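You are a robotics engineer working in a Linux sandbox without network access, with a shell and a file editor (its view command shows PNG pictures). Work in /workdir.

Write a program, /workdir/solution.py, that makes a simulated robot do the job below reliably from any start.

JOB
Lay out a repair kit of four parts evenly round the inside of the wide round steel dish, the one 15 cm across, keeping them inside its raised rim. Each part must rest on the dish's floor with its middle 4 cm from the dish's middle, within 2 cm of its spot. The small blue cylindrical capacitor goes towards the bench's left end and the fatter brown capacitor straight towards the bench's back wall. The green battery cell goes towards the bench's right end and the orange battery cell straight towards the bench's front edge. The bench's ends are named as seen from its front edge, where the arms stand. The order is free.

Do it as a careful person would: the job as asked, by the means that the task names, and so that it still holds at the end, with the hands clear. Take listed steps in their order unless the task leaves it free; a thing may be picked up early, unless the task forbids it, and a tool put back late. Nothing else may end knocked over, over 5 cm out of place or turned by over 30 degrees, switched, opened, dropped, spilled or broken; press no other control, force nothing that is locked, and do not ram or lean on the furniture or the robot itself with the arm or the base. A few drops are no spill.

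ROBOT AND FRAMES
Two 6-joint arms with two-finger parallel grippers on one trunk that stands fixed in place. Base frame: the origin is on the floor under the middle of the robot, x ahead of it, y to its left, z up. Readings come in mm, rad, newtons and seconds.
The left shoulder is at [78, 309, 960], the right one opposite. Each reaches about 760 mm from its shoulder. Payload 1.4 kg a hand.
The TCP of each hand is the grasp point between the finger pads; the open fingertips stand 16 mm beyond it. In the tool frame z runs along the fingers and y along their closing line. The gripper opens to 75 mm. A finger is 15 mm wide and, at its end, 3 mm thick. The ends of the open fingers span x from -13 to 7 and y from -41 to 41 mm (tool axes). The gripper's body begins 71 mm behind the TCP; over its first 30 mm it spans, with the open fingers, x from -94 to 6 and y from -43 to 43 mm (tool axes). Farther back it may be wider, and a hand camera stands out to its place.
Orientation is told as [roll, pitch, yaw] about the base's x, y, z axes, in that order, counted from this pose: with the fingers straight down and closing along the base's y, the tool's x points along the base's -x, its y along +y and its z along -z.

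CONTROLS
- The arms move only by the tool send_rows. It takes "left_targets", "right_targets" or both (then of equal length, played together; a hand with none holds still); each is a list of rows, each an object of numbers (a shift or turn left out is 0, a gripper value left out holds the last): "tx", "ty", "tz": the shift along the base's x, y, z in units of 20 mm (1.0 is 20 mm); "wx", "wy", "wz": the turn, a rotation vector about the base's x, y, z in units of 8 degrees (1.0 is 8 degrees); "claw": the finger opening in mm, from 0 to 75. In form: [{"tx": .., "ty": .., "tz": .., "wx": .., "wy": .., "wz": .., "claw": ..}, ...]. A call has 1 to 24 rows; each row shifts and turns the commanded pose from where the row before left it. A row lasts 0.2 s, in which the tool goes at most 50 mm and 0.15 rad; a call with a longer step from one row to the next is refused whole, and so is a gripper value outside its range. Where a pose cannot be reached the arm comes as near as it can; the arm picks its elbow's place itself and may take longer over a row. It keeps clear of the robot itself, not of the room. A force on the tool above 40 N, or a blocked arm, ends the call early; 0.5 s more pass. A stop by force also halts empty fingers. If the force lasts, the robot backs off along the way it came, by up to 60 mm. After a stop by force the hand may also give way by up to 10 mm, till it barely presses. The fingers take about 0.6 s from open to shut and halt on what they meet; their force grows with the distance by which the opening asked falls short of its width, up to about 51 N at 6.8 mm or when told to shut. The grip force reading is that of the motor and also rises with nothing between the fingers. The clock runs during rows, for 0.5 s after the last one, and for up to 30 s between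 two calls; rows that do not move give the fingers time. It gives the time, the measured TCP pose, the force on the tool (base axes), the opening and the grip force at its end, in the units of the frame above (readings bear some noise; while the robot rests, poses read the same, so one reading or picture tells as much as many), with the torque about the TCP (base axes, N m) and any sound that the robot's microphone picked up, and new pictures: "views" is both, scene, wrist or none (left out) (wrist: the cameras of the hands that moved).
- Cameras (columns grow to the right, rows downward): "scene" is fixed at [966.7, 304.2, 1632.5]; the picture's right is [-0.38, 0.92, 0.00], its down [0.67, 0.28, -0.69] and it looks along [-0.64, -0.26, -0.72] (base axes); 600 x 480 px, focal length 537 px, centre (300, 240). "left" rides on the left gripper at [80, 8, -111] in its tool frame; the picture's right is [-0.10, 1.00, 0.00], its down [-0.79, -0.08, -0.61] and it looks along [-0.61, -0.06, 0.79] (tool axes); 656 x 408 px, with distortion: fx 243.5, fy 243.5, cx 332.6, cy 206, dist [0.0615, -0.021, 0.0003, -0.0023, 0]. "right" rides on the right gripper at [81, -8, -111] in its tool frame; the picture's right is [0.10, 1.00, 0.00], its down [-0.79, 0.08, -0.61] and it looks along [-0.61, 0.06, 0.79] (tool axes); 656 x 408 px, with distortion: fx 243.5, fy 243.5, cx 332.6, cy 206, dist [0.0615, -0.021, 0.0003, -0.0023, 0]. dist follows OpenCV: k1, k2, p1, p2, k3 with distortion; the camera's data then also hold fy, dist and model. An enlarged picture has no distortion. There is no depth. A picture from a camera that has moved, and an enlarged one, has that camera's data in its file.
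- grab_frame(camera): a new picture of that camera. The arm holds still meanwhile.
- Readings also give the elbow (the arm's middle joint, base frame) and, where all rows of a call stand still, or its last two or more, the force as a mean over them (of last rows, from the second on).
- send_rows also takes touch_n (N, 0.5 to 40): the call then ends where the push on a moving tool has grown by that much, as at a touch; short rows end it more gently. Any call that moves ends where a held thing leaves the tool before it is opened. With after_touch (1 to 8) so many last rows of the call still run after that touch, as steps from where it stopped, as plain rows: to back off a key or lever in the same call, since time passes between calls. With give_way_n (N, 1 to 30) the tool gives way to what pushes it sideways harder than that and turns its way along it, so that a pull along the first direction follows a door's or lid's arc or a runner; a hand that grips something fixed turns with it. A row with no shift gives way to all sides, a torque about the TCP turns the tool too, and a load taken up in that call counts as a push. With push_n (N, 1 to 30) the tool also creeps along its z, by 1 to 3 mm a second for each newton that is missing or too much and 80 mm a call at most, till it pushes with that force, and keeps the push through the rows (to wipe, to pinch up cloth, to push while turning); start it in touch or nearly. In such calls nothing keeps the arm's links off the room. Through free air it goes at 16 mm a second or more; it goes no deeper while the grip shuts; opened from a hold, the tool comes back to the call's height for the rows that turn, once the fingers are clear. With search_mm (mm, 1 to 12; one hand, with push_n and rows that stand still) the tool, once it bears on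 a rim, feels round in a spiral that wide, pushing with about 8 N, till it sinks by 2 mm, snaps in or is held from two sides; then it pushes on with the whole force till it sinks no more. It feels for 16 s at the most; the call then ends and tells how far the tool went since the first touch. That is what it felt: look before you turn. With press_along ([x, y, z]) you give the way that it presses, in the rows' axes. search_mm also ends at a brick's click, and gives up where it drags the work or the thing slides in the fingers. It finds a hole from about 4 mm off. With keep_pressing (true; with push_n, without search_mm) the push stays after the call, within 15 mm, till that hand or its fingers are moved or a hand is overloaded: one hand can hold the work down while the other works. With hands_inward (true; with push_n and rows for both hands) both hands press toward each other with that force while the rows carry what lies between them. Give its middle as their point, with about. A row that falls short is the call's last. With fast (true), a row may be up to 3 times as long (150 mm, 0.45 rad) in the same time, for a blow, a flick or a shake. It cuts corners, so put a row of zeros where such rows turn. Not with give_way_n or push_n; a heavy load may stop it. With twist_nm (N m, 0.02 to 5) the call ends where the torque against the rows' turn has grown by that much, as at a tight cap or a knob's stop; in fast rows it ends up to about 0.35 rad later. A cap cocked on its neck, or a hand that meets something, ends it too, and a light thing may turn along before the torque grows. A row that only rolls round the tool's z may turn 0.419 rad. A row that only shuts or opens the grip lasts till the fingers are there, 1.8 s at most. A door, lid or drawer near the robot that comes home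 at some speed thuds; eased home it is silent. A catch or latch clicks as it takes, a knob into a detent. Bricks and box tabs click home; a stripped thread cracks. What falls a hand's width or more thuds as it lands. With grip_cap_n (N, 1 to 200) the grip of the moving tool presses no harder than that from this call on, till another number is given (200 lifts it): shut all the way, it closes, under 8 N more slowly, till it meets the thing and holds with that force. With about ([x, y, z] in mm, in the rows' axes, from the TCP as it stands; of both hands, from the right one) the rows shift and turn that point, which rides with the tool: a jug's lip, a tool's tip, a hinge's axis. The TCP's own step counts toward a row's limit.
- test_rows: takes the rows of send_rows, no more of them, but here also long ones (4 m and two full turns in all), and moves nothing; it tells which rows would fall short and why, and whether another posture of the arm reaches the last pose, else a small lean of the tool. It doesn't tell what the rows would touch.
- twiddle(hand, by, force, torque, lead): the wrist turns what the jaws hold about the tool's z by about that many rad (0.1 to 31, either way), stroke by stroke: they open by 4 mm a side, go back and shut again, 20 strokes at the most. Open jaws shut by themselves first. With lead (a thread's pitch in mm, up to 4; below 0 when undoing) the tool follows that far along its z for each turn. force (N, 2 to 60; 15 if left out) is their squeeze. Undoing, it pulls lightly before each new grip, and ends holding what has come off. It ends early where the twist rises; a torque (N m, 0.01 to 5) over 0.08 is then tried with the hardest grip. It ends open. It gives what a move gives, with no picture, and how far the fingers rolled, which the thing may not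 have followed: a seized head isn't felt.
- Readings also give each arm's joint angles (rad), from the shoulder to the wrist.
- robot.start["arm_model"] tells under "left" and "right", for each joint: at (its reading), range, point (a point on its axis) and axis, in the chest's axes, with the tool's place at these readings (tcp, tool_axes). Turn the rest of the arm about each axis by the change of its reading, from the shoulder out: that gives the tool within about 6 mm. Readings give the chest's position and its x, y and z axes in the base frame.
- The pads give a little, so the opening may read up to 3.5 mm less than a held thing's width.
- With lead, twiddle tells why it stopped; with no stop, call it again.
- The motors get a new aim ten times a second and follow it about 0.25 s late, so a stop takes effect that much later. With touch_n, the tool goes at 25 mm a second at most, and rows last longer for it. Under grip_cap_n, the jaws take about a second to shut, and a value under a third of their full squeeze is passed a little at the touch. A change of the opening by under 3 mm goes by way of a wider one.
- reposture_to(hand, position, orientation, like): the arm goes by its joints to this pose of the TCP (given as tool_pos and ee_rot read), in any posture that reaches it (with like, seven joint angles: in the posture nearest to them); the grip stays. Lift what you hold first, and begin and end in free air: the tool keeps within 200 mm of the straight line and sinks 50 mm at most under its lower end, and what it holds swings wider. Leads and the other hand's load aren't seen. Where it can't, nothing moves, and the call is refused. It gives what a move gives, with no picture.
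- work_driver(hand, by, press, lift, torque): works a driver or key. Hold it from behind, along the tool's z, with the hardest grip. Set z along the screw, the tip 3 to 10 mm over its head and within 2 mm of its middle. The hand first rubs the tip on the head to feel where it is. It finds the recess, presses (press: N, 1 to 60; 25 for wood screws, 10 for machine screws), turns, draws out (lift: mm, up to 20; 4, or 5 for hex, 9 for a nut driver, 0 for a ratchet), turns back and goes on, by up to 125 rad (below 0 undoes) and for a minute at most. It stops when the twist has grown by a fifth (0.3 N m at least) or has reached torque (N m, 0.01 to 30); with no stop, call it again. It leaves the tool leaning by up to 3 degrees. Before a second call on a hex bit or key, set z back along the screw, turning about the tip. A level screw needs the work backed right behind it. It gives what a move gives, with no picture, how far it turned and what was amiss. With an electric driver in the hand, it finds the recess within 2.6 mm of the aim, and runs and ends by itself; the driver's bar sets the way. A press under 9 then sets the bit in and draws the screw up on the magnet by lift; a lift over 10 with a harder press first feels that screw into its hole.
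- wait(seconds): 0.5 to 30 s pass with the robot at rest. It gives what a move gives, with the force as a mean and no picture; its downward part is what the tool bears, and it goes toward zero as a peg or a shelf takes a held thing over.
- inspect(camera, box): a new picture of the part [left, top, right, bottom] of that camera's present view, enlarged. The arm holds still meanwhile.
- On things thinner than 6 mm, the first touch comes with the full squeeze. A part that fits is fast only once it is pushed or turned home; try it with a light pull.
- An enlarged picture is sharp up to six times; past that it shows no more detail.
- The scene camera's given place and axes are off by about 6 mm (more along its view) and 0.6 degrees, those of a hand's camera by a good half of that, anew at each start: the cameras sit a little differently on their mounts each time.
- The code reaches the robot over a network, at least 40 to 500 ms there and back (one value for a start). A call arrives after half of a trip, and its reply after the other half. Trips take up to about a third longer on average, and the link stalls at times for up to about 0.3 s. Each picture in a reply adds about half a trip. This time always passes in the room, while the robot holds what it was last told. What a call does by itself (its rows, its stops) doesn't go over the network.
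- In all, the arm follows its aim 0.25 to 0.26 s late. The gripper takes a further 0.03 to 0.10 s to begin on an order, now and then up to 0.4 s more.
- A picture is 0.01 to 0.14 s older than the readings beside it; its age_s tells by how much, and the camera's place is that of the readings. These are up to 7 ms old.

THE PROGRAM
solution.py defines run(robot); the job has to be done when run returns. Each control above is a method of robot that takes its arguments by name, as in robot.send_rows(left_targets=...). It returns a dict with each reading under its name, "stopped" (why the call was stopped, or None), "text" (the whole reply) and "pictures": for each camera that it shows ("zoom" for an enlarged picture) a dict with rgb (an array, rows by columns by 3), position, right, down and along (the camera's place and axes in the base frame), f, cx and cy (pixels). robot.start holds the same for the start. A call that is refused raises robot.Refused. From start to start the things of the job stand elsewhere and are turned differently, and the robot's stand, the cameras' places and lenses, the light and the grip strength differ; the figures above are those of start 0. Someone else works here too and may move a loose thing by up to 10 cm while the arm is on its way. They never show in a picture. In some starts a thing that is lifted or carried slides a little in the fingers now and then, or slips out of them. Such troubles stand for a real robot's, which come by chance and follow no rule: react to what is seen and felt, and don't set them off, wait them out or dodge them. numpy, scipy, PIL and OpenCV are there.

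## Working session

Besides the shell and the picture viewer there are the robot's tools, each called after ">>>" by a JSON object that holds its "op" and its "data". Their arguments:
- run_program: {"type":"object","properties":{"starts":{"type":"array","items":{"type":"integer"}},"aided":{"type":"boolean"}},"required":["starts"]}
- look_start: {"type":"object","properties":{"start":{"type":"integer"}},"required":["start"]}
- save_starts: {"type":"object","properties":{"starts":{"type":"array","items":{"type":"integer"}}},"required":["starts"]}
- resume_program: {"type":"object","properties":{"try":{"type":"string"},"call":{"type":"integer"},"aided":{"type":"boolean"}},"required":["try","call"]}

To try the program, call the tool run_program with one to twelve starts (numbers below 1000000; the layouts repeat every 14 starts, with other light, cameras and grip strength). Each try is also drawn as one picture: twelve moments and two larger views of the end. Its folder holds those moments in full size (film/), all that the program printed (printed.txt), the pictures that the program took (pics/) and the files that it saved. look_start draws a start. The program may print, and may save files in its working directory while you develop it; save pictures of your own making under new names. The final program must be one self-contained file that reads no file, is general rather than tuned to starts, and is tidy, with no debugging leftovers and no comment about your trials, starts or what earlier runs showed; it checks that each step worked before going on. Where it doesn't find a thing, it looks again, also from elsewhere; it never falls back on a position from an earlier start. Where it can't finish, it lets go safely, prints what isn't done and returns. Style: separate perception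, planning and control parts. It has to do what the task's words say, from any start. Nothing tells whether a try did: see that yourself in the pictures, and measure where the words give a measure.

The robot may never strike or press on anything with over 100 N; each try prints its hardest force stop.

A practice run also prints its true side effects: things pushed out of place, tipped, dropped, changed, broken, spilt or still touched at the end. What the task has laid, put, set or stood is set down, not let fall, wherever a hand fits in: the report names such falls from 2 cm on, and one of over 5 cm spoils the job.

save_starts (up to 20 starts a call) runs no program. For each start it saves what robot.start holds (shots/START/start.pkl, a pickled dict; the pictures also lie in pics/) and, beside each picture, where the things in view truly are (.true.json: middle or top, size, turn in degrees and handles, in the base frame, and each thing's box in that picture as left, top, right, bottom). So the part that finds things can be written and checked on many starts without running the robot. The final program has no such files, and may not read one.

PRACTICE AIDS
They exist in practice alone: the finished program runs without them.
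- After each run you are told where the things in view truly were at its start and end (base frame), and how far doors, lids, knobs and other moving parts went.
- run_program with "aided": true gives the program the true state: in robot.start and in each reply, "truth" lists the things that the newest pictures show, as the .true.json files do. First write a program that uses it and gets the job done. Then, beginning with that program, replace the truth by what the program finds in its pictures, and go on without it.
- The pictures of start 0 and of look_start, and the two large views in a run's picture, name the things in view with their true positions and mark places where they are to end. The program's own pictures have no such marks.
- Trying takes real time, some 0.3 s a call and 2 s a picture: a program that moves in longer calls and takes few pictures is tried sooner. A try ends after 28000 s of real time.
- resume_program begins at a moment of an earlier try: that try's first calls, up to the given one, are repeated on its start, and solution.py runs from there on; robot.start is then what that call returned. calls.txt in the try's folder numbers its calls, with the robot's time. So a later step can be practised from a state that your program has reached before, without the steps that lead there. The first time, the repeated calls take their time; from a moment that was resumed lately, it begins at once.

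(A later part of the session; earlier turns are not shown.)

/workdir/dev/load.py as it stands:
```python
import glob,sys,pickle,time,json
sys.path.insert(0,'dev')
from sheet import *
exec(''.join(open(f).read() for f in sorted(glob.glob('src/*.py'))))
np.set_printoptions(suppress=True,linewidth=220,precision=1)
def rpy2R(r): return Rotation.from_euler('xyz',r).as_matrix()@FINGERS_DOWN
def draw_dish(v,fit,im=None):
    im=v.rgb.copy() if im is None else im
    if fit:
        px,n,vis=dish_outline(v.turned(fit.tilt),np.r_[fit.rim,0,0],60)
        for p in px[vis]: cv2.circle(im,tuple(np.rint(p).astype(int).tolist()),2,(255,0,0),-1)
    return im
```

```bash
cd /workdir; cat src/g_job.py
```

```text
class Job:
    """Survey, choose a part, move it, and survey again until all four lie on their spots."""

    ROUNDS = 26
    DEAD_ENDS = 3

    def __init__(self, robot):
        self.robot = robot
        self.scene = Eye(robot, "scene")
        self.hands = [Hand(robot, "left"), Hand(robot, "right")]
        self.layout = None           # in the scene camera's terms
        self.front = np.inf          # the least x at which the bench has been seen to bear something
        self.dish_checks = 2         # how often a hand's camera has looked into the dish since anything happened there
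        self.fallen = set()          # parts that have fallen and are to be set down properly wherever they lie
        self.attempts = Counter()    # by hand and kind
        self.layings = Counter()     # by kind
        self.troubles = []           # those since a part was last laid in the dish
        self.taken_from = None       # the pose at which the held part was picked up

    def run(self):
        for _ in range(self.ROUNDS):
            if self.attempt(self.work_round):
                print("All four parts lie on their spots.")
                return
            if sum(isinstance(trouble, Stuck) for trouble in self.troubles) >= self.DEAD_ENDS:
                break
        self.give_up()

    def work_round(self):
        """Tells whether the job is done, and else takes it a step on."""
        self.free_hands()
        self.survey()
        if not self.waiting() and self.dish_checks < 2:
            self.inspect_dish(self.nearer_hand())
            self.survey()
        if not self.waiting():
            return True
        self.next_step()
        return False

    def waiting(self):
        return [kind for kind in KIT if not self.is_done(kind)]

    def is_done(self, kind):
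        """A part is laid anew if it misses its spot by much; one that keeps doing so is given more leeway."""
        if self.layout is None or kind in self.fallen:
            return False
        leeway = np.interp(self.layings[kind], [1, 3], [12.0, 16.0])
        return self.layout.miss(kind) <= leeway and self.layout.overlap(kind) < 4

    def nearer_hand(self):
        return min(self.hands, key=lambda hand: np.linalg.norm(hand.reach.foot - self.layout.rim))

    def other_hand(self, hand):
        return self.hands[hand is self.hands[0]]

    def clear_height(self, hand):
        """A height of the TCP at which the fingers and what they hold pass over the dish."""
        rim = self.layout.rim[2] + hand.offset[2] if self.layout else BENCH_Z + RIM_HEIGHT
        return rim + CARRY_OVER_RIM + TIP[2] + 4

    # Looking

    def park(self, far=False):
        for hand in self.hands:
            hand.park(far)

    def survey(self):
        """Brings the layout up to date: the bench from the scene camera, the dish's inside from a hand's."""
        self.park()
        view = self.scene.look()
        rim = self.scene_dish(view)
        if rim is None:
            self.park(far=True)
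            view = self.scene.look()
            rim = self.scene_dish(view)
        self.move_dish(self.search_dish() if rim is None else rim)
        laid = self.layout.laid()
        for kind in KIT:
            if kind not in laid:
                self.note_from_scene(view, kind)
        if not self.dish_checks:
            self.inspect_dish(self.nearer_hand())
            self.park()
            view = self.scene.look()
            for kind in laid.keys() - self.layout.parts.keys():
                self.note_from_scene(view, kind)

    def scene_dish(self, view):
        """The middle of the dish's rim as the scene camera shows it, or None."""
        middle = np.array([np.mean(WORK_X), np.mean(WORK_Y), BENCH_Z + RIM_HEIGHT])
        searches = [(self.layout.rim, (15.0, 15.0, 10.0))] if self.layout else []
        for guess, spread in searches + [(middle, (np.ptp(WORK_X) / 2, np.ptp(WORK_Y) / 2, BENCH_Z_SPREAD))]:
            fit = find_dish(view, guess, spread, 0.0)
            fit = fit and find_dish(self.scene.zoom(fit.rim, 230.0), fit.rim, (12.0, 12.0, 20.0), 0.0)
            if fit and fit.support > 0.66:
                return fit.rim
        return None

    def move_dish(self, rim):
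        """Puts the dish at this place in the layout, with what lies in it."""
        self.layout = self.layout or Layout(rim, {})
        shift, laid = rim - self.layout.rim, self.layout.laid()
        if laid and np.linalg.norm(shift[:2]) > 6:
            self.dish_checks = 0
        self.layout = Layout(rim, {**self.layout.parts, **{kind: part.shifted(shift) for kind, part in laid.items()}})
        self.front = min(self.front, rim[0] - SPOT_RADIUS)

    def note_from_scene(self, view, kind):
        part = self.scene.find_part(view, kind, self.layout.rim, self.layout.rim, 900.0)
        if part:
            self.layout.parts[kind] = part
            self.front = min(self.front, part.centre[0])

    def vantages(self):
        """Takes each hand over its half of the bench, yielding it and the point that it looks at."""
        for hand in self.hands:
            for x, y in ((490.0, 70.0), (490.0, 260.0), (490.0, 450.0)):
                point = np.array([x, y * np.sign(hand.reach.foot[1]), BENCH_Z])
                hand.overlook(point - 85 * heading(0.0), height=150.0)
                yield hand, point
            hand.park()

    def search_dish(self):
        for hand, point in self.vantages():
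            rim = hand.find_dish(point + UP * RIM_HEIGHT)
            if rim is not None:
                self.park()
                return rim - hand.offset
        raise Stuck("no camera finds the dish")

    def search_parts(self, kinds):
        """Looks for parts from elsewhere: with the arms farther aside, and then with the hands' cameras."""
        self.park(far=True)
        view = self.scene.look()
        for kind in kinds:
            self.note_from_scene(view, kind)
        if self.layout.parts.keys() & kinds:
            return
        for hand, point in self.vantages():
            view = hand.look()
            for kind in kinds:
                part = hand.find_part(view, kind, self.layout.rim + hand.offset, point, 260.0)
                if part:
                    self.layout.parts[kind] = part.shifted(-hand.offset)
                    return
        self.dish_checks = 0
        raise Stuck("no camera finds the " + " or the ".join(kind.name for kind in kinds))

    def dish_views(self, hand):
        """Looks at the dish with a hand's camera from one side after another, yielding where it is seen."""
        for swing in (0.0, 0.6, -0.6):
            hand.overlook(self.layout.rim + hand.offset, swing)
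            sharp = hand.calibrated or hand.calibrate_camera()
            rim = hand.find_dish(self.layout.rim + hand.offset)
            if rim is None:
                continue
            shift = rim - hand.offset - self.layout.rim
            if np.linalg.norm(shift[:2]) > 30:
                self.move_dish(self.layout.rim + shift * [1, 1, 0])
            hand.offset, hand.calibrated = rim - self.layout.rim, hand.calibrated or sharp or swing < 0
            yield rim

    def calibrate(self, hand):
        """Measures a hand's tilt and offset on the dish, and its camera's place on its fingers."""
        if not any(hand.calibrated for _ in self.dish_views(hand)):
            raise Trouble(f"the {hand.name} hand's camera doesn't find the dish")

    def inspect_dish(self, hand):
        """Finds what lies in the dish with a hand's camera. What should be there and isn't seen is forgotten."""
        found, looked = {}, False
        for rim in self.dish_views(hand):
            view, looked = hand.look(), True
            expected = self.layout.shifted(hand.offset).laid()
            for kind in KIT:
                if kind in found or kind in self.layout.parts and kind not in expected:
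                    continue
                last = expected.get(kind)
                part = hand.find_part(view, kind, rim, rim, RIM_INNER_RADIUS, [last.centre] if last else [])
                if part and last and last.tail_sure and part.lies_like(last, 20.0, 0.6):
                    part = part.facing_like(last)
                if part:
                    found[kind] = part.shifted(-hand.offset)
            if found.keys() >= expected.keys():
                break
        if not looked:
            raise Trouble(f"the {hand.name} hand's camera doesn't find the dish")
        for kind in self.layout.laid():
            del self.layout.parts[kind]
        self.layout.parts.update(found)
        self.dish_checks += 1

    # Moving parts

    def next_step(self):
        """Moves the part that is easiest to move; cells roll at a jolt, so they go last. Else it looks for a part."""
        options = []
        for hand in self.hands:
            layout = self.layout.shifted(hand.offset)
            for kind in layout.parts.keys() & self.waiting():
                plan = plan_transfer(hand, layout, layout.parts[kind])
                if plan:
                    options.append((plan.cost + 20 * (not kind.leads) + 8 * self.attempts[hand, kind], hand, kind))
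        unseen = [kind for kind in self.waiting() if kind not in self.layout.parts]
        if options:
            _, hand, kind = min(options, key=lambda option: option[0])
            self.attempts[hand, kind] += 1
            self.transfer(hand, kind)
        elif unseen:
            self.search_parts(unseen)
        else:
            self.dish_checks = 0
            raise Stuck("no hand can get at the " + " or the ".join(kind.name for kind in self.waiting()))

    def transfer(self, hand, kind):
        if not hand.calibrated:
            self.calibrate(hand)
        plan = self.approach(hand, kind)
        self.pick(hand, plan.grasp)
        if plan.direct:
            self.place(hand)
            self.inspect_dish(hand)
        else:
            self.set_aside(hand)

    def approach(self, hand, kind):
        """Hovers over the part until the hand's camera shows it where the plan has it; returns the plan."""
        inside = kind in self.layout.laid()
        layout = self.layout.shifted(hand.offset if inside else hand.bench_offset)
        del self.layout.parts[kind]
        if inside:
            self.dish_checks = 0
        for attempt in range(4):
            plan = plan_transfer(hand, layout, layout.parts[kind], hand.axes if attempt else None)
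            if not plan:
                raise Trouble(f"the {hand.name} hand has no way to take the {kind.name}")
            hand.hover(plan.grasp)
            if inside:
                layout = self.find_dish_again(hand, layout)
            part = layout.parts[kind]
            seen = hand.find_part(hand.look(), kind, layout.rim, part.centre, 160.0, [part.centre])
            if seen and not attempt and not inside and seen.lies_like(part, 25.0, 0.22):
                hand.calibrate_twist(-seen.turn_from(part.axis))
                seen = hand.check_part(kind, seen.centre)
            if not seen:
                raise Trouble(f"the {hand.name} hand's camera doesn't find the {kind.name}")
            if not inside:
                seen, layout = seen.shifted(seen.nearer), layout.shifted(UP * seen.nearer)
                part = layout.parts[kind]
            if seen.lies_like(part, 25.0, 0.3):
                seen = seen if seen.tail_sure and not inside else seen.facing_like(part)
                # On the bench so small a difference is the arm's own error, which holds for the neighbours too.
                layout = layout.shifted((seen.centre - part.centre) * (not inside))
                grasp = plan_grasp(hand, layout, seen, plan.side * np.sign(seen.axis @ part.axis), plan.lean)
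                if grasp.cost < plan.grasp.cost + 6:
                    return replace(plan, grasp=grasp)
            layout.parts[kind] = seen
        raise Trouble(f"the {kind.name} isn't twice in the same place")

    def find_dish_again(self, hand, layout):
        """The layout shifted to where the hand's camera now shows the dish."""
        rim = hand.find_dish(layout.rim)
        if rim is None:
            raise Trouble(f"the {hand.name} hand's camera doesn't find the dish")
        return layout.shifted(rim - layout.rim)

    def line_up(self, hand, grasp):
        """Brings the open fingers just over the part; returns the grasp as a close look corrects it."""
        kind = grasp.held.kind
        for _ in range(3):
            hand.lower(grasp, grasp.opening)
            planned = grasp.part()
            seen = hand.check_part(kind, planned.centre)
            if not seen or not seen.lies_like(planned, 18.0, 0.3):
                raise Trouble(f"the {kind.name} isn't under the fingers any more")
            grasp = grasp.aimed_at(seen)
            aside = hand.off_line(grasp)[1]
            if np.linalg.norm(aside) < 8 and np.linalg.norm(turn_between(hand.axes, grasp.axes)) < 0.07:
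                break
        return grasp.turned_to(hand.axes)

    def pick(self, hand, grasp):
        """Feels for the floor on both sides of the part, and grips it once it is seen between the fingertips."""
        kind = grasp.held.kind
        for _ in range(3):
            grasp = self.line_up(hand, grasp)
            planned, sight = grasp.part(), hand.frame.origin - grasp.part().centre
            room = grasp.opening / 2 - kind.radius - abs(grasp.held.centre[1])
            hand.touch_down(grasp, max(0.5 * room, 1.5))
            height = hand.lowest() + kind.radius - planned.centre[2]
            if not -DEEPEST < height < 8:
                raise Trouble(f"the fingers came to rest {height:.0f} mm off the height of the {kind.name}")
            # The part lies where the camera's line of sight met the floor that the fingers have now felt.
            expected = planned.shifted(sight * height / sight[2])
            seen = hand.check_part(kind, expected.centre)
            grasp = grasp.aimed_at(seen if seen and seen.lies_like(expected, 14.0, 0.3) else expected)
            along = (grasp.tcp - hand.tcp) @ planned.axis
            if abs(along) < 6.5:
                break
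            hand.lift_off()
        else:
            raise Trouble(f"the fingers don't come down beside the {kind.name}")
        hand.grip(grasp.gripped(along))
        if not in_dish(hand.tcp, self.layout.rim + hand.offset):
            hand.bench_lift = grasp.part().centre[2] - kind.radius - (self.layout.rim[2] - RIM_HEIGHT)
        self.fallen.discard(kind)
        self.taken_from = replace(grasp, tcp=hand.tcp, held=hand.held)
        hand.lift_off()

    def place(self, hand):
        kind, carry = hand.held.kind, FLOOR_DEPTH + CARRY_OVER_RIM
        layout = self.layout.shifted(hand.offset)
        placing = plan_placing(hand, layout, hand.held)
        hand.rise(self.clear_height(hand))
        self.dish_checks = 0
        for _ in range(4):
            if not np.isfinite(placing.cost):
                raise Trouble(f"the {hand.name} hand has no way to lay the {kind.name} on its spot")
            hand.travel(placing.above(carry), placing.axes, pace=25.0)
            layout = self.find_dish_again(hand, layout)
            placing = plan_placing(hand, layout, hand.held, hand.axes)
            if (np.isfinite(placing.cost) and np.linalg.norm(hand.off_line(placing)[1]) < 14
                    and np.linalg.norm(turn_between(hand.axes, placing.axes)) < 0.2):
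                break
        else:
            raise Trouble(f"the {hand.name} hand doesn't get over the {kind.name}'s spot")
        self.layout.parts[kind] = hand.lay(placing, 9.0).shifted(self.layout.rim - layout.rim)
        self.layings[kind] += 1
        self.troubles.clear()
        if np.linalg.norm(layout.rim - hand.offset - self.layout.rim) > 30:
            self.move_dish(layout.rim - hand.offset)
        hand.rise(self.clear_height(hand) + 10)

    def set_aside(self, hand, highest=9.0):
        """Lays the held part on a bare place of the bench."""
        kind, bench = hand.held.kind, self.layout.rim[2] - RIM_HEIGHT
        hand.rise(self.clear_height(hand))
        places = grid(self.front + np.arange(30, 200, 25), np.arange(-400, 401, 25), [bench])
        offset = hand.bench_offset
        places, layout = bare_places(self.scene.look(), places, 45.0) + offset, self.layout.shifted(offset)
        pose = len(places) and plan_setting_aside(hand, self.other_hand(hand), layout, hand.held, places)
        if not pose or not np.isfinite(pose.cost):
            pose = self.taken_from
        hand.travel(pose.above(RIM_HEIGHT + CARRY_OVER_RIM), pose.axes, pace=25.0)
        self.layout.parts[kind] = hand.lay(pose, highest).shifted(-offset)
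        hand.rise(self.clear_height(hand))

    # When things go wrong

    def attempt(self, step):
        """The result of a step, or None if it ran into trouble."""
        try:
            return step()
        except (Trouble, self.robot.Refused) as trouble:
            print(f"Setback: {trouble}.")
            self.troubles.append(trouble)
            if isinstance(trouble, Dropped):
                self.fallen.add(trouble.kind)
                self.dish_checks = 0
            return None

    def free_hands(self):
        """Leaves both hands empty and clear of things."""
        for hand in self.hands:
            if hand.held:
                self.set_aside(hand, 9.0 if len(self.troubles) < 3 else np.inf)
            if hand.tcp[2] < self.clear_height(hand) - 25:
                hand.lift_off()
            hand.rise(self.clear_height(hand))
        return True

    def give_up(self):
        if any(self.attempt(self.free_hands) for _ in range(4)):
            self.attempt(self.survey)
        for kind in self.waiting():
            miss = self.layout.miss(kind) if self.layout else np.inf
            state = f"isn't set down properly, {miss:.0f} mm from its spot" if miss < np.inf else "isn't found"
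            print(f"Not done: the {kind.name} {state}.")


def run(robot):
    Job(robot).run()
```

```bash
cd /workdir; cat src/e_plan.py
```

```text
# ---------------------------------------------------------------------------
# Planning
# ---------------------------------------------------------------------------

APPROACH = 24.0          # how far above a grasp its straight approach begins
CARRY_OVER_RIM = 14.0    # the gap between a carried part and the rim's height
RELEASE_PLAY = 10.0      # how much wider than a part the fingers open to let it go
DETOUR_COST = 60.0       # of setting a part down on the way, for the other hand or a new grasp


class Reach:
    """How much room one arm has left at a pose, from its joints as robot.start tells them."""

    def __init__(self, start, side):
        model, chest = start["arm_model"][side], np.array(start["chest axes"])
        points = start["chest position"] + np.array(model["point"] + [model["tcp"]]) @ chest
        self.foot, shoulder, _, elbow, pitch, yaw, roll, tcp = points
        yaw_axis = np.array(model["axis"][5]) @ chest
        wrist = yaw + yaw_axis * ((roll - yaw) @ yaw_axis)
        self.wrist = np.array(model["tool_axes"]) @ chest @ (wrist - tcp)
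        plane = np.array([unit((wrist - self.foot) * [1, 1, 0]), UP])
        chain = (np.array([shoulder, elbow, pitch, wrist]) - self.foot) @ plane.T
        links = np.diff(chain, axis=0)
        self.shoulder, self.lengths = chain[0], np.linalg.norm(links, axis=1)
        self.zero = wrap(np.array(model["at"])[[1, 3, 4]] - np.diff(np.arctan2(*links.T), prepend=0.0))
        self.limits = np.array(model["range"])[[1, 3, 4, 6]]

    def margin(self, tcp, axes):
        """The mm left to the arm's full stretch, or the like to a joint's stop; below 0 it falls short."""
        wrist = tcp + axes @ self.wrist - self.foot
        outward = unit(wrist * [1, 1, 0])
        upper, fore, neck = self.lengths
        neck_angle = np.arctan2(np.sum(axes[..., 2] * outward, -1), axes[..., 2, 2]) % (2 * np.pi)
        out = np.sum(wrist * outward, -1) - neck * np.sin(neck_angle) - self.shoulder[0]
        up = wrist[..., 2] - neck * np.cos(neck_angle) - self.shoulder[1]
        span = np.hypot(out, up)
        bend = np.arccos(np.clip((span ** 2 - upper ** 2 - fore ** 2) / (2 * upper * fore), -1, 1))
        upper_angle = np.arctan2(out, up) - np.arctan2(fore * np.sin(bend), upper + fore * np.cos(bend))
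        inward = outward * np.cos(neck_angle)[..., None] - UP * np.sin(neck_angle)[..., None]
        roll = np.arctan2(np.sum(inward * axes[..., 1], -1), np.sum(inward * axes[..., 0], -1))
        joints = np.stack([upper_angle, bend, wrap(neck_angle - upper_angle - bend), roll], -1) + [*self.zero, 0.0]
        to_stop = np.minimum(joints - self.limits[:, 0], self.limits[:, 1] - joints).min(-1)
        return np.minimum(upper + fore - span, 200.0 * to_stop)

    def bearing(self, point):
        """The heading from a point to the arm's foot."""
        return np.arctan2(*(self.foot - point)[1::-1])


def hand_axes(bearing, roll, lean):
    """The hand with its camera's side at this bearing, leant towards that side and rolled about it."""
    bearing, roll, lean = (np.asarray(angle, float)[..., None] for angle in (bearing, roll, lean))
    return turn(bearing * UP) @ turn(roll * [1, 0, 0]) @ turn(lean * [0, 1, 0]) @ np.diag([1.0, -1.0, -1.0])


def hand_outline(opening):
    """Tool-frame points on the fingers, the gripper's body and the camera's housing."""
    edges = finger_edges(opening, np.r_[0:40:4, 40:80:9])
    fingers = np.concatenate([edges, edges.mean(1, keepdims=True)], 1).reshape(-1, 3)
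    return np.vstack([fingers, grid([6], [-55, -25, 25, 55], [-71]), grid([60, 100], [-25, 25], [-96])])


@dataclass
class Layout:
    """The middle of the dish's rim and the parts that were found."""
    rim: np.ndarray
    parts: dict

    def shifted(self, offset):
        return Layout(self.rim + offset, {kind: part.shifted(offset) for kind, part in self.parts.items()})

    def laid(self):
        """The parts that are in the dish."""
        return {kind: part for kind, part in self.parts.items() if in_dish(part.middle, self.rim)}

    def spot(self, kind, radius):
        """Where a part's middle is to lie, at this distance from the dish's middle."""
        return self.rim + np.multiply.outer(radius, heading(kind.spot)) - UP * (FLOOR_DEPTH - kind.radius)

    def miss(self, kind):
        """How far a part lies from its spot."""
        if kind not in self.parts:
            return np.inf
        return np.linalg.norm((self.parts[kind].middle - self.spot(kind, SPOT_RADIUS))[:2])

    def dish_gap(self, points, inside):
        """The distance of points from the dish's wall, below 0 where they are in or beyond it."""
        out, up = np.linalg.norm((points - self.rim)[..., :2], axis=-1), points[..., 2] - self.rim[2]
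        wall = np.interp(up, [-FLOOR_DEPTH, 0], [FLOOR_RADIUS, RIM_INNER_RADIUS])
        aside = np.where(inside & (out < RIM_RADIUS + 20), wall - out, out - RIM_RADIUS)
        return np.hypot(np.maximum(aside, 0), np.maximum(up, 0)) + np.minimum(np.maximum(aside, up), 0)

    def part_gap(self, points, kind):
        """The distance of points from the parts other than this kind."""
        gap = np.full(points.shape[:-1], np.inf)
        for other in self.parts.values():
            if other.kind is not kind:
                gap = np.minimum(gap, other.distance(points))
        return gap

    def overlap(self, kind):
        """How far a part reaches over or under its neighbours."""
        spine, thickness = self.parts[kind].spine()
        return np.max(thickness - self.part_gap(spine, kind))

    def with_spots_taken(self):
        """The layout with the parts that aren't in the dish yet imagined on their spots."""
        coming = {kind: Part(kind, self.spot(kind, SPOT_RADIUS), heading(kind.spot + np.pi / 2)) for kind in KIT}
        return Layout(self.rim, {**coming, **self.laid()})


@dataclass
class Pose:
    """A hand's pose at a part that lies on the bench or the dish's floor."""
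    tcp: np.ndarray
    axes: np.ndarray
    opening: float = 0.0
    held: Part = None       # the part in the tool frame
    cost: float = 0.0

    def above(self, height):
        """The TCP drawn back by this height in the fingers' plane."""
        way = unit(UP - self.axes[:, 1] * self.axes[2, 1])
        return self.tcp + way * height / way[2]

    def turned_to(self, axes):
        """The pose with this orientation that leaves the part's centre where it is."""
        return replace(self, tcp=self.tcp + (self.axes - axes) @ self.held.centre, axes=axes)

    def part(self):
        """The part as it lies at this pose."""
        return replace(self.held, centre=self.tcp + self.axes @ self.held.centre, axis=self.axes @ self.held.axis)

    def aimed_at(self, part):
        """The same grasp for the part as it has now been seen."""
        axes = turn(UP * part.turn_from(self.axes @ self.held.axis)) @ self.axes
        return replace(self, tcp=part.centre - axes @ self.held.centre, axes=axes)

    def gripped(self, along=0.0):
        """The part in the tool frame once the fingers have shut, if it lay this much farther along its axis."""
        return replace(self.held, centre=self.held.centre * [1, 0, 1] + along * self.held.axis)


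def shortage(value, least, enough):
    """A cost that grows from 0 where a margin is enough to 10 where it is least, and bars less than that."""
    return np.where(value < least, np.inf, 10 * (np.maximum(enough - value, 0) / (enough - least)) ** 2)


def pose_costs(hand, layout, kind, tcp, axes, opening, height, inside):
    """The cost of each pose for nearness to the arm's limits, up to this height over it, and to other things."""
    way = unit(UP - axes[..., 1] * axes[:, 2:, 1])
    margin = np.minimum(hand.margin(tcp, axes), hand.margin(tcp + way * height / way[:, 2:], axes))
    costs = shortage(margin, 4.0, 36.0)
    fit = np.isfinite(costs)
    points = tcp[fit, None] + hand_outline(opening) @ np.swapaxes(axes[fit], 1, 2)
    gap = np.minimum(layout.dish_gap(points, inside), layout.part_gap(points, kind))
    costs[fit] += 2 * shortage(gap.min(1), -3.5, 7.0)
    return costs


def plan_grasp(hand, layout, part, side, lean):
    """The best way to grasp a part at this lean, with the camera over its tail (side 1) or its head (-1).

    Where something is close by, the grasp may be off the part's middle, along it or with one finger nearer to it.
    """
    kind, along = part.kind, side * part.axis
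    forward, down = np.array([np.cos(lean), 0, -np.sin(lean)]), np.array([np.sin(lean), 0, np.cos(lean)])
    rolls, slides, asides = grid(np.radians(np.arange(-18, 19, 3)), [0, -1, 1], [0, -1, 1]).T
    axes = hand_axes(np.arctan2(along[1], along[0]), rolls, lean)
    slide = 4.0 + (0.0 if kind.leads else side * kind.tail / 2) + slides * (kind.sleeve / 2 - 8)
    options = []
    for play, penalty in ((17.0, 0.0), (13.0, 0.5), (9.0, 2.5)):
        # With the lower fingertip on the floor, this much of the shut fingers reaches past the part's axis.
        depth = (kind.radius - (kind.radius + 3) * np.abs(np.sin(rolls))) / np.cos(rolls)
        centre = TIP - np.outer(depth, down) - np.outer(slide, forward) + np.outer(asides, [0, play / 2 - 1, 0])
        tcp, opening = part.centre - np.einsum("nij,nj->ni", axes, centre), 2 * kind.radius + play
        costs = pose_costs(hand, layout, kind, tcp, axes, opening, APPROACH, in_dish(part.middle, layout.rim))
        costs += penalty + 2.0 * np.abs(slides) + 7.0 * np.abs(asides) + (rolls / np.radians(10)) ** 2
        best = np.argmin(costs)
        options.append(Pose(tcp[best], axes[best], opening,
                            replace(part, centre=centre[best], axis=side * forward), costs[best]))
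    return min(options, key=lambda pose: pose.cost)


def laying_poses(held, middles, bearings, rolls):
    """TCPs and orientations that bring the held part level onto these middles, or a fingertip to its floor."""
    forward = held.axis * np.sign(held.axis[0])
    axes = hand_axes(bearings, rolls, np.arctan2(-forward[2], forward[0]))
    tcp = middles - axes @ held.middle
    tips = tcp[:, 2:] + axes[:, 2] @ finger_edges(2 * held.kind.radius, [0.0]).reshape(-1, 3).T
    return tcp + np.outer(np.maximum(middles[..., 2] - held.kind.radius - tips.min(1), 0), UP), axes


def plan_placing(hand, layout, held, now=None):
    """The best way to lay the held part on its spot, if possible near the hand's orientation now."""
    kind = held.kind
    radii, skews, rolls = grid([SPOT_RADIUS, SPOT_RADIUS - 4, SPOT_RADIUS - 8],
                               np.radians(np.arange(0, 360, 10)), np.radians(np.arange(-24, 25, 4))).T
    tcp, axes = laying_poses(held, layout.spot(kind, radii), kind.spot + np.pi / 2 + skews, rolls)
    opening = 2 * kind.radius + RELEASE_PLAY
    costs = pose_costs(hand, layout, kind, tcp, axes, opening, FLOOR_DEPTH + CARRY_OVER_RIM, True)
    spine, thickness = held.spine()
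    spine = tcp[:, None] + spine @ np.swapaxes(axes, 1, 2)
    gap = np.minimum(layout.dish_gap(spine, True), layout.with_spots_taken().part_gap(spine, kind)) - thickness
    costs += shortage(gap.min(1), -6.0, 4.0) + (np.sin(skews) / 0.6) ** 2
    costs += (rolls / np.radians(10)) ** 2 + ((SPOT_RADIUS - radii) / 4) ** 2
    if now is not None:
        costs += (Rotation.from_matrix(axes @ now.T).magnitude() / 0.4) ** 2
    best = np.argmin(costs)
    return Pose(tcp[best], axes[best], opening, held, costs[best])


def plan_setting_aside(hand, helper, layout, held, places):
    """The best way to lay the held part on one of these bare places of the bench, if possible in the helper's reach."""
    kind = held.kind
    chosen, bearings = grid(np.arange(len(places)), np.radians(np.arange(0, 360, 15))).T
    middles = places[chosen.astype(int)] + UP * kind.radius
    tcp, axes = laying_poses(held, middles, bearings, 0 * bearings)
    opening = 2 * kind.radius + RELEASE_PLAY
    costs = pose_costs(hand, layout, kind, tcp, axes, opening, RIM_HEIGHT + CARRY_OVER_RIM, False)
    costs += shortage(np.minimum(layout.dish_gap(middles, False), layout.part_gap(middles, kind)), 35.0, 60.0)
    helped = np.maximum(*(helper.margin(middles, hand_axes(bearings + half, 0 * bearings, np.radians(30)))
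                          for half in (0.0, np.pi)))
    costs += np.maximum(60.0 - helped, 0) / 3
    best = np.argmin(costs)
    return Pose(tcp[best], axes[best], opening, held, costs[best])


@dataclass
class Transfer:
    """How one hand is to take a part."""
    side: int
    lean: float
    grasp: Pose
    direct: bool    # whether it can then lay the part on its spot
    cost: float


def plan_transfer(hand, layout, part, now=None):
    """The cheapest way to take a part, best so as to lay it on its spot and near the orientation now; or None."""
    options = []
    for side, degrees in grid([1, -1], [14, 20, 26, 32, 37]):
        lean = np.radians(degrees)
        grasp = plan_grasp(hand, layout, part, side, lean)
        if np.isfinite(grasp.cost):
            onward = min(plan_placing(hand, layout, grasp.gripped()).cost, DETOUR_COST)
            cost = grasp.cost + onward + ((degrees - 26) / 9) ** 2
            if now is not None:
                cost += 4 * np.linalg.norm(turn_between(now, grasp.axes))
            options.append(Transfer(side, lean, grasp, onward < DETOUR_COST, cost))
    return min(options, key=lambda option: option.cost, default=None)
```

```bash
cd /workdir; cat src/f_control.py; cat dev/hook.py; cat dev/lg.py; cat dev/res.py; cat dev/ed.py; cat dev/rp.py
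```

```text
# ---------------------------------------------------------------------------
# Control
# ---------------------------------------------------------------------------

ROW_SHIFT, ROW_TURN, ROWS_PER_CALL = 20.0, np.radians(8), 24
GRIP_FORCE = 25.0
HOVER = 65.0             # how far above a part the hand takes its first look
DEEPEST = 24.0           # how far below its likely height a floor is felt for
LOOK_OPENING = 60.0
PLAY_DRIFT = 3.5         # how far the joints' play draws a rising hand towards its arm's foot, a pressing one away


class Trouble(Exception):
    """A step didn't work out."""


class Stuck(Trouble):
    """There is no step left to try."""


class Dropped(Trouble):
    """A part left the fingers before they opened."""

    def __init__(self, kind):
        super().__init__(f"the {kind.name} slipped out of the fingers")
        self.kind = kind


def eased(count):
    """The shares of a way at the end of each of so many rows, with a gentle start and stop."""
    return (1 - np.cos(np.linspace(0, np.pi, count + 1)[1:])) / 2


class Eye:
    """A camera, and what can be found with it."""

    def __init__(self, robot, name):
        self.robot, self.name = robot, name
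        self.frame = View(robot.start["pictures"][name])

    def view(self, picture):
        return View(picture)

    def look(self):
        return self.view(self.robot.grab_frame(camera=self.name)["pictures"][self.name])

    def zoom(self, point, width):
        """An enlarged picture about this many mm wide round a point."""
        frame = self.frame
        half = frame.size / 2 * np.clip(width * frame.f / max(frame.depth(point), 1.0) / frame.size[0], 0.1, 0.9)
        middle = np.clip(frame.project(point), half, frame.size - half)
        box = np.r_[middle - half, middle + half].astype(int).tolist()
        return self.view(self.robot.inspect(camera=self.name, box=box)["pictures"]["zoom"])

    def check_part(self, kind, place):
        """The part if a close look shows it at about this place, or None."""
        return recognise_part(self.zoom(place, 130.0), kind, place)

    def find_part(self, view, kind, rim, near, radius, expected=()):
        """Looks closely where a part is expected and at its likeliest sightings in a wide picture; or None."""
        fits = []
        for place in [*expected, *sightings(view, kind, rim, near, radius)[:4]]:
            fits += filter(None, [self.check_part(kind, place)])
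            if fits and fits[-1].match > 1.35:
                break
        return max(fits, key=lambda part: part.match, default=None)


class Hand(Eye):
    """One arm with its gripper and camera. Its places are in the terms of its own readings."""

    def __init__(self, robot, side):
        super().__init__(robot, side)
        self.reach = Reach(robot.start, side)
        self.tilt = np.eye(3)              # turns the orientation that is read into the true one, about the base's axes
        self.twist = np.eye(3)             # the like about the tool's z
        self.levelled = -UP                # the tool's z when the tilt was measured
        self.camera_shift = np.zeros(3)    # from the camera's given place to its true one, tool frame
        self.offset = np.zeros(3)          # from the scene camera's places to this arm's
        self.bench_lift = None             # the like for the bench's height, once the fingers have felt it
        self.calibrated = False
        self.held = None
        self.read(robot.start)
        self.mount = np.vstack([self.frame.origin - self.tcp, self.frame.axes]) @ self.read_axes
        self.aim, self.aim_axes = self.tcp, self.read_axes    # the commanded pose, which the soft joints trail

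    def read(self, reply):
        self.tcp = np.array(reply[f"{self.name}_tool_pos"], float)
        self.read_axes = Rotation.from_euler("xyz", reply[f"{self.name}_ee_rot"]).as_matrix() @ FINGERS_DOWN
        self.opening = reply[f"{self.name}_opening"]

    @property
    def axes(self):
        return self.tilt @ self.read_axes @ self.twist

    @property
    def bench_offset(self):
        return self.offset if self.bench_lift is None else np.r_[self.offset[:2], self.bench_lift]

    def as_read(self, axes):
        return self.tilt.T @ axes @ self.twist.T

    def lowest(self):
        """The height of the lower fingertip."""
        return np.min(self.tcp[2] + finger_edges(self.opening, [0.0]) @ self.axes[2])

    def margin(self, tcp, axes):
        return self.reach.margin(tcp, self.as_read(axes))

    def view(self, picture):
        """The picture with what is known of the camera's errors put right, and the gripper masked."""
        view = View(picture)
        view.origin, view.pivot = view.origin + self.read_axes @ self.camera_shift, self.tcp
        view = view.turned(turn_between(self.read_axes, self.axes))
        for side, outer in zip((-1, 1), finger_edges(self.opening, [0, 78])):
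            inner = outer * [1, 0, 1] + [0, side * self.opening / 2, 0]
            view.hide(self.tcp + np.vstack([outer, inner]).reshape(-1, 3) @ self.axes.T)
        view.hide(self.tcp + grid([-94, 10], [-65, 65], [-100, -62]) @ self.axes.T)
        return view

    def look(self):
        """A picture taken once the hand hangs still: a joint can sink through its play unseen by the readings."""
        view = super().look()
        for _ in range(4):
            self.read(self.robot.wait(seconds=1.0))
            earlier, view = view, super().look()
            if stands_still(earlier, view):
                break
        return view

    def zoom(self, point, width):
        camera = self.mount @ self.axes.T
        self.frame.origin, self.frame.axes = self.tcp + camera[0], camera[1:]
        return super().zoom(point, width)

    def calibrate_camera(self):
        """Finds the camera's true place by the open fingers; tells whether they stood out clearly."""
        view = self.zoom(self.tcp + self.axes @ (TIP - 8 * UP), 110.0)
        shift, support = find_camera_shift(view, self.tcp, self.axes, self.opening)
        if support > 0.7:
            self.camera_shift = self.camera_shift + shift
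        return support > 0.7

    def calibrate_twist(self, angle):
        """Takes in half of a measured turn of the hand about the vertical; the hand stays level."""
        roll = 0.5 * angle / self.axes[2, 2]
        self.twist = self.twist @ turn(roll * UP)
        self.tilt = turn(-roll * self.levelled * [1, 1, 0]) @ self.tilt

    def find_dish(self, guess):
        """The middle of the dish's rim, or None. The dish stands level, which also gives the hand's true tilt."""
        view = self.look()
        if self.held:
            spine = self.tcp + self.held.spine(2)[0] @ self.axes.T
            view.hide((spine[:, None] + grid([-8, 8], [-8, 8], [-8, 8])).reshape(-1, 3))
        height = 16.0 if self.calibrated else 32.0
        for spread, tilt_spread in ((25.0, np.radians(8.1)), (130.0, np.radians(4.1))):
            fit = find_dish(view, guess, (spread, spread, height), tilt_spread)
            if fit and fit.support > 0.66:
                self.tilt, self.levelled = turn(fit.tilt) @ self.tilt, self.axes[:, 2]
                return fit.rim
        return None

    def send(self, path, opening=None, still=0, **options):
        """Leads the aim through poses, each a row's time after the last or as soon as a row's limits allow."""
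        rows = []
        for aim, axes in path:
            shift, swing = aim - self.aim, turn_between(self.aim_axes, axes)
            count = int(max(np.linalg.norm(shift) / 45, np.linalg.norm(swing) / 0.145)) + 1
            values = np.r_[shift / ROW_SHIFT, swing / ROW_TURN] / count
            rows += [dict(zip(("tx", "ty", "tz", "wx", "wy", "wz"), values.tolist())) for _ in range(count)]
            self.aim, self.aim_axes = aim, axes
        rows += [{"tx": 0.0} for _ in range(still)]
        if opening is not None:
            rows[0]["claw"] = float(opening)
        for first in range(0, len(rows), ROWS_PER_CALL):
            reply = self.robot.send_rows(**{f"{self.name}_targets": rows[first:first + ROWS_PER_CALL]}, **options)
            self.read(reply)
            lost = self.held and self.opening < 2 * self.held.kind.radius - 6
            if reply["stopped"] or lost and first + ROWS_PER_CALL < len(rows):
                self.aim, self.aim_axes = self.tcp, self.read_axes
            if lost:
                kind, self.held = self.held.kind, None
                raise Dropped(kind)
            if reply["stopped"]:
                raise Trouble(f"the {self.name} arm was stopped ({reply['stopped']})")

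    def within_reach(self, tcp, axes):
        """The nearest place towards the arm's foot at which the hand can have this orientation."""
        places = tcp + np.outer(np.arange(0, 200, 4), heading(self.reach.bearing(tcp)))
        margins = self.margin(places, np.repeat(axes[None], len(places), 0))
        return places[np.argmax(np.minimum(margins, 4.0))]

    def travel(self, tcp, axes, opening=None, pace=35.0):
        """Goes smoothly through free air, turning the way round that the wrist allows."""
        lag = np.clip(self.aim - self.tcp, -20.0, 20.0)
        if np.linalg.norm(tcp - self.tcp) > 40:
            lag = UP * max(lag[2], 0.0)    # only the sag lasts through a long way
        ends, poses = np.array([self.aim, tcp + lag]), np.array([self.tilt @ self.aim_axes @ self.twist, axes])
        bearings = np.arctan2(poses[:, 1, 1], poses[:, 0, 1]) + np.pi / 2
        rolls = wrap(bearings - [self.reach.bearing(end) for end in ends])
        first, last = turn(-np.outer(bearings, UP)) @ poses
        swing = turn_between(first, last)
        angle = abs(rolls[1] - rolls[0]) + np.linalg.norm(swing)
        count = int(1.4 * max(np.linalg.norm(ends[1] - ends[0]) / pace, angle / 0.14)) + 2
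        path = []
        for share in eased(count):
            place = ends[0] + share * (ends[1] - ends[0])
            bearing = self.reach.bearing(place) + rolls[0] + share * (rolls[1] - rolls[0])
            pose = turn(bearing * UP) @ turn(share * swing) @ first
            path.append((self.within_reach(place, pose), self.as_read(pose)))
        self.send(path, opening)

    def overlook(self, point, swing=0.0, height=90.0):
        """Goes to where the camera has a free view of a point from above."""
        bearing = self.reach.bearing(point) + swing
        self.travel(point + UP * height + 30 * heading(bearing), hand_axes(bearing, 0.0, np.radians(20)), LOOK_OPENING)

    def hover(self, grasp):
        """Goes over a grasp, drawn back so that the part is well inside the camera's picture."""
        self.travel(grasp.above(HOVER) + 15 * unit(grasp.axes[:, 0] * [1, 1, 0]), grasp.axes, grasp.opening)

    def park(self, far=False):
        """Takes the hand up and to its own side, out of the scene camera's way."""
        outward = np.sign(self.reach.foot[1]) * np.radians(85 if far else 40)
        place = self.reach.foot * [1, 1, 0] + 215 * heading(outward) + UP * (BENCH_Z + 165)
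        if np.linalg.norm(place - self.tcp) > 25:
            self.travel(place, hand_axes(outward + np.pi, 0.0, np.radians(10)))

    def nudge(self, shift, swing=np.zeros(3), opening=None, pace=8.0):
        """Moves the aim a short way, slowly enough for the arm not to overshoot."""
        count = int(max(np.linalg.norm(shift) / pace, np.linalg.norm(swing) / 0.04)) + 2
        self.send([(self.aim + share * shift, turn(share * swing) @ self.aim_axes) for share in eased(count)], opening)

    def lift_off(self):
        """Draws the fingers straight out from among the things on the floor."""
        start = Pose(self.tcp, self.axes)
        drift = PLAY_DRIFT * heading(self.reach.bearing(self.tcp))
        for _ in range(3):
            height, aside = self.off_line(start)
            if height > 13:
                return
            self.nudge(start.above(20 - height) - start.tcp + 0.5 * aside - drift)
            drift = 0.0

    def rise(self, height):
        """Draws the hand back in its fingers' plane until it has risen to this height."""
        for _ in range(4):
            if self.tcp[2] > height - 3:
                return
            place = Pose(self.aim, self.axes).above(height + 3 - self.tcp[2])
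            self.nudge(self.within_reach(place, self.axes) - self.aim, pace=12.0)

    def off_line(self, pose):
        """The hand's height over a pose, and the level way from it to the pose's approach."""
        height = self.tcp[2] - pose.tcp[2]
        return height, pose.above(height) - self.tcp

    def lower(self, pose, opening=None):
        """Turns to a pose and sinks to where its straight approach begins."""
        height, aside = self.off_line(pose)
        sink = pose.above(min(APPROACH, height)) - pose.above(height)
        self.nudge(aside + sink, turn_between(self.axes, pose.axes), opening)

    def touch_down(self, pose, leeway):
        """Sinks along a pose's approach, keeping within leeway to either side, until the hand stops following.

        Returns how far above the pose that is, and how far the aim is beyond it.
        """
        pressed, delays = -6.0, 0    # an arm that has just risen is slow to follow
        for _ in range(34):
            height, aside = self.off_line(pose)
            if pressed >= (7.5 if height < 8 else 14.0) or height < -DEEPEST:
                break
            step = np.clip(height - 13, 3.0, 7.0)
            if 12 < height < 24 and abs(aside @ self.axes[:, 1]) > leeway and delays < 5:
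                step, delays = 0.0, delays + 1
            self.nudge(pose.above(-step) - pose.tcp + 0.6 * aside * (height > 8 and np.linalg.norm(aside) > 1.5))
            sunk = max(height - self.off_line(pose)[0], 0.0)
            pressed = pressed + step - sunk if sunk < 0.35 * max(step, 3.0) else 0.0
        return self.off_line(pose)[0], pressed

    def grip(self, held):
        """Shuts the fingers on a part and checks that they stopped at its width."""
        self.send([], 0.0, still=4, grip_cap_n=GRIP_FORCE)
        if not -4.5 < self.opening - 2 * held.kind.radius < 0.4:
            trouble = Trouble(f"the fingers shut to {self.opening:.1f} mm, which isn't the {held.kind.name}'s width")
            self.release(max(self.opening, 2 * held.kind.radius))
            raise trouble
        self.held = held

    def release(self, width):
        """Opens just wide enough to free a thing of this width, a little at a time."""
        self.held = None
        for play in (RELEASE_PLAY / 3, RELEASE_PLAY):
            self.send([], min(width + play, 75.0), still=2)

    def lay(self, pose, highest):
        """Sets the held part down at a pose and returns it as it lies; it must touch below this height over it."""
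        kind, drift = self.held.kind, PLAY_DRIFT * heading(self.reach.bearing(pose.tcp))
        pose = replace(pose, tcp=pose.tcp + drift)
        self.lower(pose)
        pose = pose.turned_to(self.axes)
        height, pressed = self.touch_down(pose, 3.0)
        self.nudge(pose.above(pressed) - pose.tcp)
        if not -DEEPEST < height < highest:
            raise Trouble(f"the {kind.name} came to rest {height:.0f} mm off the height where it was to lie")
        self.release(2 * kind.radius)
        self.lift_off()
        return pose.part().shifted(-drift)




# ---- development hooks ----
import pickle as _pickle, traceback as _tb, time as _time
np.set_printoptions(suppress=True, linewidth=220, precision=1)
_LOG, _OUT, _T = [], [], [0.0]
def _note(*a): _OUT.append('%d t%.0f ' % (len(_LOG), _T[0]) + ' '.join(str(x) for x in a))
def _pack(r):
    r = dict(r); r['pictures'] = {k: {**p, 'rgb': cv2.imencode('.png', np.ascontiguousarray(p['rgb']))[1]} for k, p in (r.get('pictures') or {}).items()}
    return r
class _Rec:
    def __init__(s, robot):
        s._r = robot; s.start = robot.start; s.Refused = robot.Refused
    def __getattr__(s, name):
        def call(**kw):
            r = getattr(s._r, name)(**kw); _LOG.append((name, kw, _pack(r))); _T[0] = r.get('time_s', _T[0])
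            if r.get('stopped'): _note('STOPPED', r['stopped'])
            for line in r['text'].splitlines():
                if 'sound' in line or 'heard' in line or 'short' in line: _note('TEXT', line[:200])
            return r
        return call
def _fmt(x):
    if isinstance(x, Part): return '<%s %s ax%s m%.2f %d>' % (x.kind.name[:3], x.centre, np.round(x.axis, 2).tolist(), x.match, x.tail_sure)
    if isinstance(x, DishFit): return '<dish %s tilt%s s%.2f>' % (x.rim, np.degrees(x.tilt), x.support)
    if isinstance(x, Pose): return '<pose %s %s o%.0f c%.1f>' % (x.tcp, _ang(x.axes), x.opening, x.cost)
    if isinstance(x, Transfer): return '<side %d lean %.0f %s %s>' % (x.side, np.degrees(x.lean), x.direct, _fmt(x.grasp))
    if isinstance(x, (float, np.floating)): return '%.2f' % x
    if isinstance(x, tuple): return ' '.join(map(_fmt, x))
    return str(x)
def _ang(R):
    z, x, y = Rotation.from_matrix(R @ np.diag([1., -1, -1])).as_euler('ZXY', degrees=True); return np.array([z, x, y]).round()
def _trace(owner, name, extra=None):
    f = owner[name] if isinstance(owner, dict) else getattr(owner, name)
    def g(*a, **k):
        r = f(*a, **k); _note(name, _fmt(r) if r is not None else '', extra(*a) if extra else ''); return r
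    if isinstance(owner, dict): owner[name] = g
    else: setattr(owner, name, g)
_hs = lambda h, *a: '| %s %s %s o%.1f' % (h.name, h.tcp, _ang(h.axes), h.opening)
for _n in ('find_dish', 'recognise_part', 'find_camera_shift'): _trace(globals(), _n)
for _n in ('travel', 'rise', 'lift_off', 'calibrate_twist', 'lower', 'touch_down', 'grip', 'release'): _trace(Hand, _n, _hs)
_trace(Job, 'approach')
for _n in ('survey', 'inspect_dish'): _trace(Job, _n, lambda j, *a: j.layout and ' '.join('%s %.0f' % (k.name[:3], j.layout.miss(k)) for k in KIT))
_attempt = Job.attempt
def _att(j, step):
    n = len(j.troubles); r = _attempt(j, step)
    if r is None and j.troubles: _note('TROUBLE', j.troubles[-1])
    return r
Job.attempt = _att
_run = run
def run(robot):
    t0 = _time.process_time()
    try: _run(_Rec(robot))
    except Exception: _note(_tb.format_exc()); print(_tb.format_exc()[-400:])
    print('calls', len(_LOG), 'time', _T[0], 'cpu %.0f' % (_time.process_time() - t0))
    open('notes.txt', 'w').write('\n'.join(_OUT) + '\n')
    _pickle.dump((_pack(robot.start), _LOG), open('log.pkl', 'wb'))
exec(open('dev/load.py').read())
def unpack(r):
    r=dict(r); r['pictures']={k:{**p,'rgb':cv2.imdecode(p['rgb'],1)} for k,p in r['pictures'].items()}; return r
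def log(run):
    s,L=pickle.load(open(f'runs/{run}/log.pkl','rb')); return s,L
def rows(run,a,b):
    s,L=log(run); last={}
    for i,(n,kw,r) in enumerate(L,1):
        if n!='send_rows': 
            if a<=i<=b: print(i,n,kw)
            continue
        side='left' if 'left_targets' in kw else 'right'; R=kw[side+'_targets']
        d=np.array([sum(x.get(k,0) for x in R) for k in('tx','ty','tz','wx','wy','wz')])*[20,20,20,8,8,8]
        p=np.array(r[side+'_tool_pos']); 
        if a<=i<=b: print(i,'t',r['time_s'],side[0],len(R),'cmd',d,'moved',p-last.get(side,p),'at',p,'F',r[side+'_force'],'o',r[side+'_opening'],r[side+'_gripper_force'],np.round(r[side+'_joint angles'],3).tolist() if len(sys.argv)>5 else '',r['stopped'] or '')
        last[side]=p
def pics(run,idx,cols=3):
    s,L=log(run); ims=[]
    for i in idx:
        im=pic(unpack(L[i-1][2]))['rgb'].copy(); cv2.putText(im,str(i),(5,25),0,0.8,(255,255,0),2); ims.append(im)
    sheet(ims,'dev/a.png',cols=cols,size=(656,408) if cols<=3 else (492,306))
if __name__=='__main__':
    if sys.argv[1]=='rows': rows(sys.argv[2],int(sys.argv[3]),int(sys.argv[4]))
    else: pics(sys.argv[2],[int(x) for x in sys.argv[3:]],3 if len(sys.argv)<13 else 4)
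"""Summarises runs: true misses at the end (from the last truth or the report) and the notes' troubles."""
import sys,glob,re
for f in sorted(sum((glob.glob('/workdir/runs/%s*'%a) for a in sys.argv[1:]),[])):
    N=open(f+'/notes.txt').read().splitlines()
    print(f.split('/')[-1],N[-1][:90])
    for l in N:
        if re.search('TROUBLE|STOPPED|TEXT|Traceback|Error',l): print('    ',l[:170])
    print('     touch',' '.join(l.split()[3] for l in N if ' touch_down ' in l),'| insp',' / '.join(' '.join(l.split()[4::2]) for l in N if ' inspect_dish ' in l))
def sub(f,a,b):
    f='/workdir/src/'+f; s=open(f).read(); assert s.count(a)==1,(f,a,s.count(a)); open(f,'w').write(s.replace(a,b))
"""Replays a run with its own solution.py (hooks included) and lets a snippet patch it: rp.py RUN last_call snippet"""
import sys,pickle,types,numpy as np,os,tempfile
sys.path.insert(0,'/workdir/dev')
from replay import unpack
folder='/workdir/runs/'+sys.argv[1]; s,L=pickle.load(open(folder+'/log.pkl','rb'))
m=types.ModuleType('sol'); sys.modules['sol']=m; exec(open(folder+'/solution.py').read(),m.__dict__)
class R:
    start=unpack(s); i=0
    class Refused(Exception): pass
    def __getattr__(self,n):
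        def f(**kw):
            if R.i>=int(sys.argv[2]): sys.stdout.flush(); os._exit(0)
            nm,k,r=L[R.i]; assert nm==n,(nm,n,R.i); R.i+=1; return unpack(r)
        return f
m.R=R; exec(sys.argv[3],m.__dict__); os.chdir(tempfile.mkdtemp()); m.run(R())
```

```bash
cd /workdir; grep -n -E "^(25[0-9]|26[0-9]|27[0-9]) " runs/013_start10/notes.txt | cut -c1-200; python dev/lg.py pics 013_start10 254 256 257 266 267 268
```

```text
135:252 t433 find_dish <dish [563.4  21.5 897.9] tilt[-0.2 -0.5 -0. ] s0.87> 
136:256 t437 recognise_part  
137:257 t437 recognise_part  
138:258 t437 recognise_part <gre [563.5 -16.9 878.2] ax[-0.97, -0.25, -0.0] m1.67 1> 
139:259 t437 recognise_part <ora [525.2  22.8 877. ] ax[-0.32, 0.95, 0.0] m1.64 1> 
140:260 t446 travel  | left [483.3  50.8 991.6] [-175.   -0.   19.] o59.6
141:263 t449 find_dish <dish [561.8  20.8 896.6] tilt[ 0.1 -0.2 -0. ] s0.88> 
142:267 t453 recognise_part <bro [598.9  25.7 877.1] ax[0.31, -0.95, -0.0] m1.07 1> 
143:268 t453 recognise_part <bro [525.4  17.1 876.3] ax[-0.33, 0.94, 0.0] m1.18 1> 
144:268 t453 inspect_dish  blu inf bro 78 gre 4 ora 5
145:268 t453 rise  | left [483.3  50.6 992.3] [-175.   -0.   20.] o59.6
146:268 t453 rise  | right [ 224.6 -437.  1015.9] [140.  -0.  10.] o0.2
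147:269 t460 travel  | left [ 225.4  438.3 1017.6] [-140.   -0.   10.] o59.6
148:270 t460 find_dish <dish [561.   33.  883.2] tilt[-0.  0. -0.] s0.96> 
149:271 t460 find_dish <dish [559.7  33.6 881.3] tilt[ 0.  0. -0.] s0.94> 
150:271 t460 survey  blu inf bro 78 gre 4 ora 5
151:273 t471 travel  | left [527.   43.3 957.6] [110.   6.  37.] o28.4
152:276 t473 find_dish <dish [563.9  20.  895.6] tilt[ 1.1  0.6 -0. ] s0.84> Traceback (most recent call last):
  File "/workdir/dev/lg.py", line 24, in <module>
    else: pics(sys.argv[2],[int(x) for x in sys.argv[3:]],3 if len(sys.argv)<13 else 4)
          ~~~~^^^^^^^^^^^^^^^^^^^^^^^^^^^^^^^^^^^^^^^^^^^^^^^^^^^^^^^^^^^^^^^^^^^^^^^^^
  File "/workdir/dev/lg.py", line 20, in pics
    im=pic(unpack(L[i-1][2]))['rgb'].copy(); cv2.putText(im,str(i),(5,25),0,0.8,(255,255,0),2); ims.append(im)
       ~~~^^^^^^^^^^^^^^^^^^^
  File "/workdir/dev/sheet.py", line 3, in pic
    P=r['pictures']; return P.get('zoom') or P.get('scene') or list(P.values())[0]
                                                               ~~~~~~~~~~~~~~~~^^^
IndexError: list index out of range
```

```bash
cd /workdir; python dev/lg.py rows 013_start10 248 270 | cut -c1-150;  python dev/lg.py pics 013_start10 255 256 257 266 267 268
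```

```text
248 t 428.1 l 4 cmd [ 0.1  0.  28.3  0.   0.   0. ] moved [-0.4  0.2 28.5] at [526.5  19.9 944.3] F [-8.3, 4.5, -2.4] o 24.5 0.1  
249 t 430.9 l 10 cmd [-24.4  35.3  48.6   8.1   8.7  41.2] moved [-23.   34.7  36.3] at [503.5  54.6 980.6] F [7.6, -3.5, 2.5] o 59.6 0.1  
250 grab_frame {'camera': 'left'}
251 wait {'seconds': 1.0}
252 grab_frame {'camera': 'left'}
253 grab_frame {'camera': 'left'}
254 wait {'seconds': 1.0}
255 grab_frame {'camera': 'left'}
256 inspect {'camera': 'left', 'box': [302, 138, 416, 209]}
257 inspect {'camera': 'left', 'box': [241, 76, 387, 166]}
258 inspect {'camera': 'left', 'box': [248, 132, 366, 205]}
259 inspect {'camera': 'left', 'box': [239, 87, 379, 174]}
260 t 446.4 l 8 cmd [-19.7  -5.6   7.1  -0.6   1.8  34.4] moved [-20.2  -3.8  11. ] at [483.3  50.8 991.6] F [-5.0, 4.9, -2.9] o 59.6 0.1  
261 grab_frame {'camera': 'left'}
262 wait {'seconds': 1.0}
263 grab_frame {'camera': 'left'}
264 grab_frame {'camera': 'left'}
265 wait {'seconds': 1.0}
266 grab_frame {'camera': 'left'}
267 inspect {'camera': 'left', 'box': [256, 144, 361, 210]}
268 inspect {'camera': 'left', 'box': [230, 78, 367, 163]}
269 t 460.5 l 20 cmd [-257.3  388.8   22.7   -2.8   11.1   34.2] moved [-257.9  387.5   26. ] at [ 225.4  438.3 1017.6] F [-1.6, -2.4, -2.2] o 59.6 0.
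270 grab_frame {'camera': 'scene'}
```

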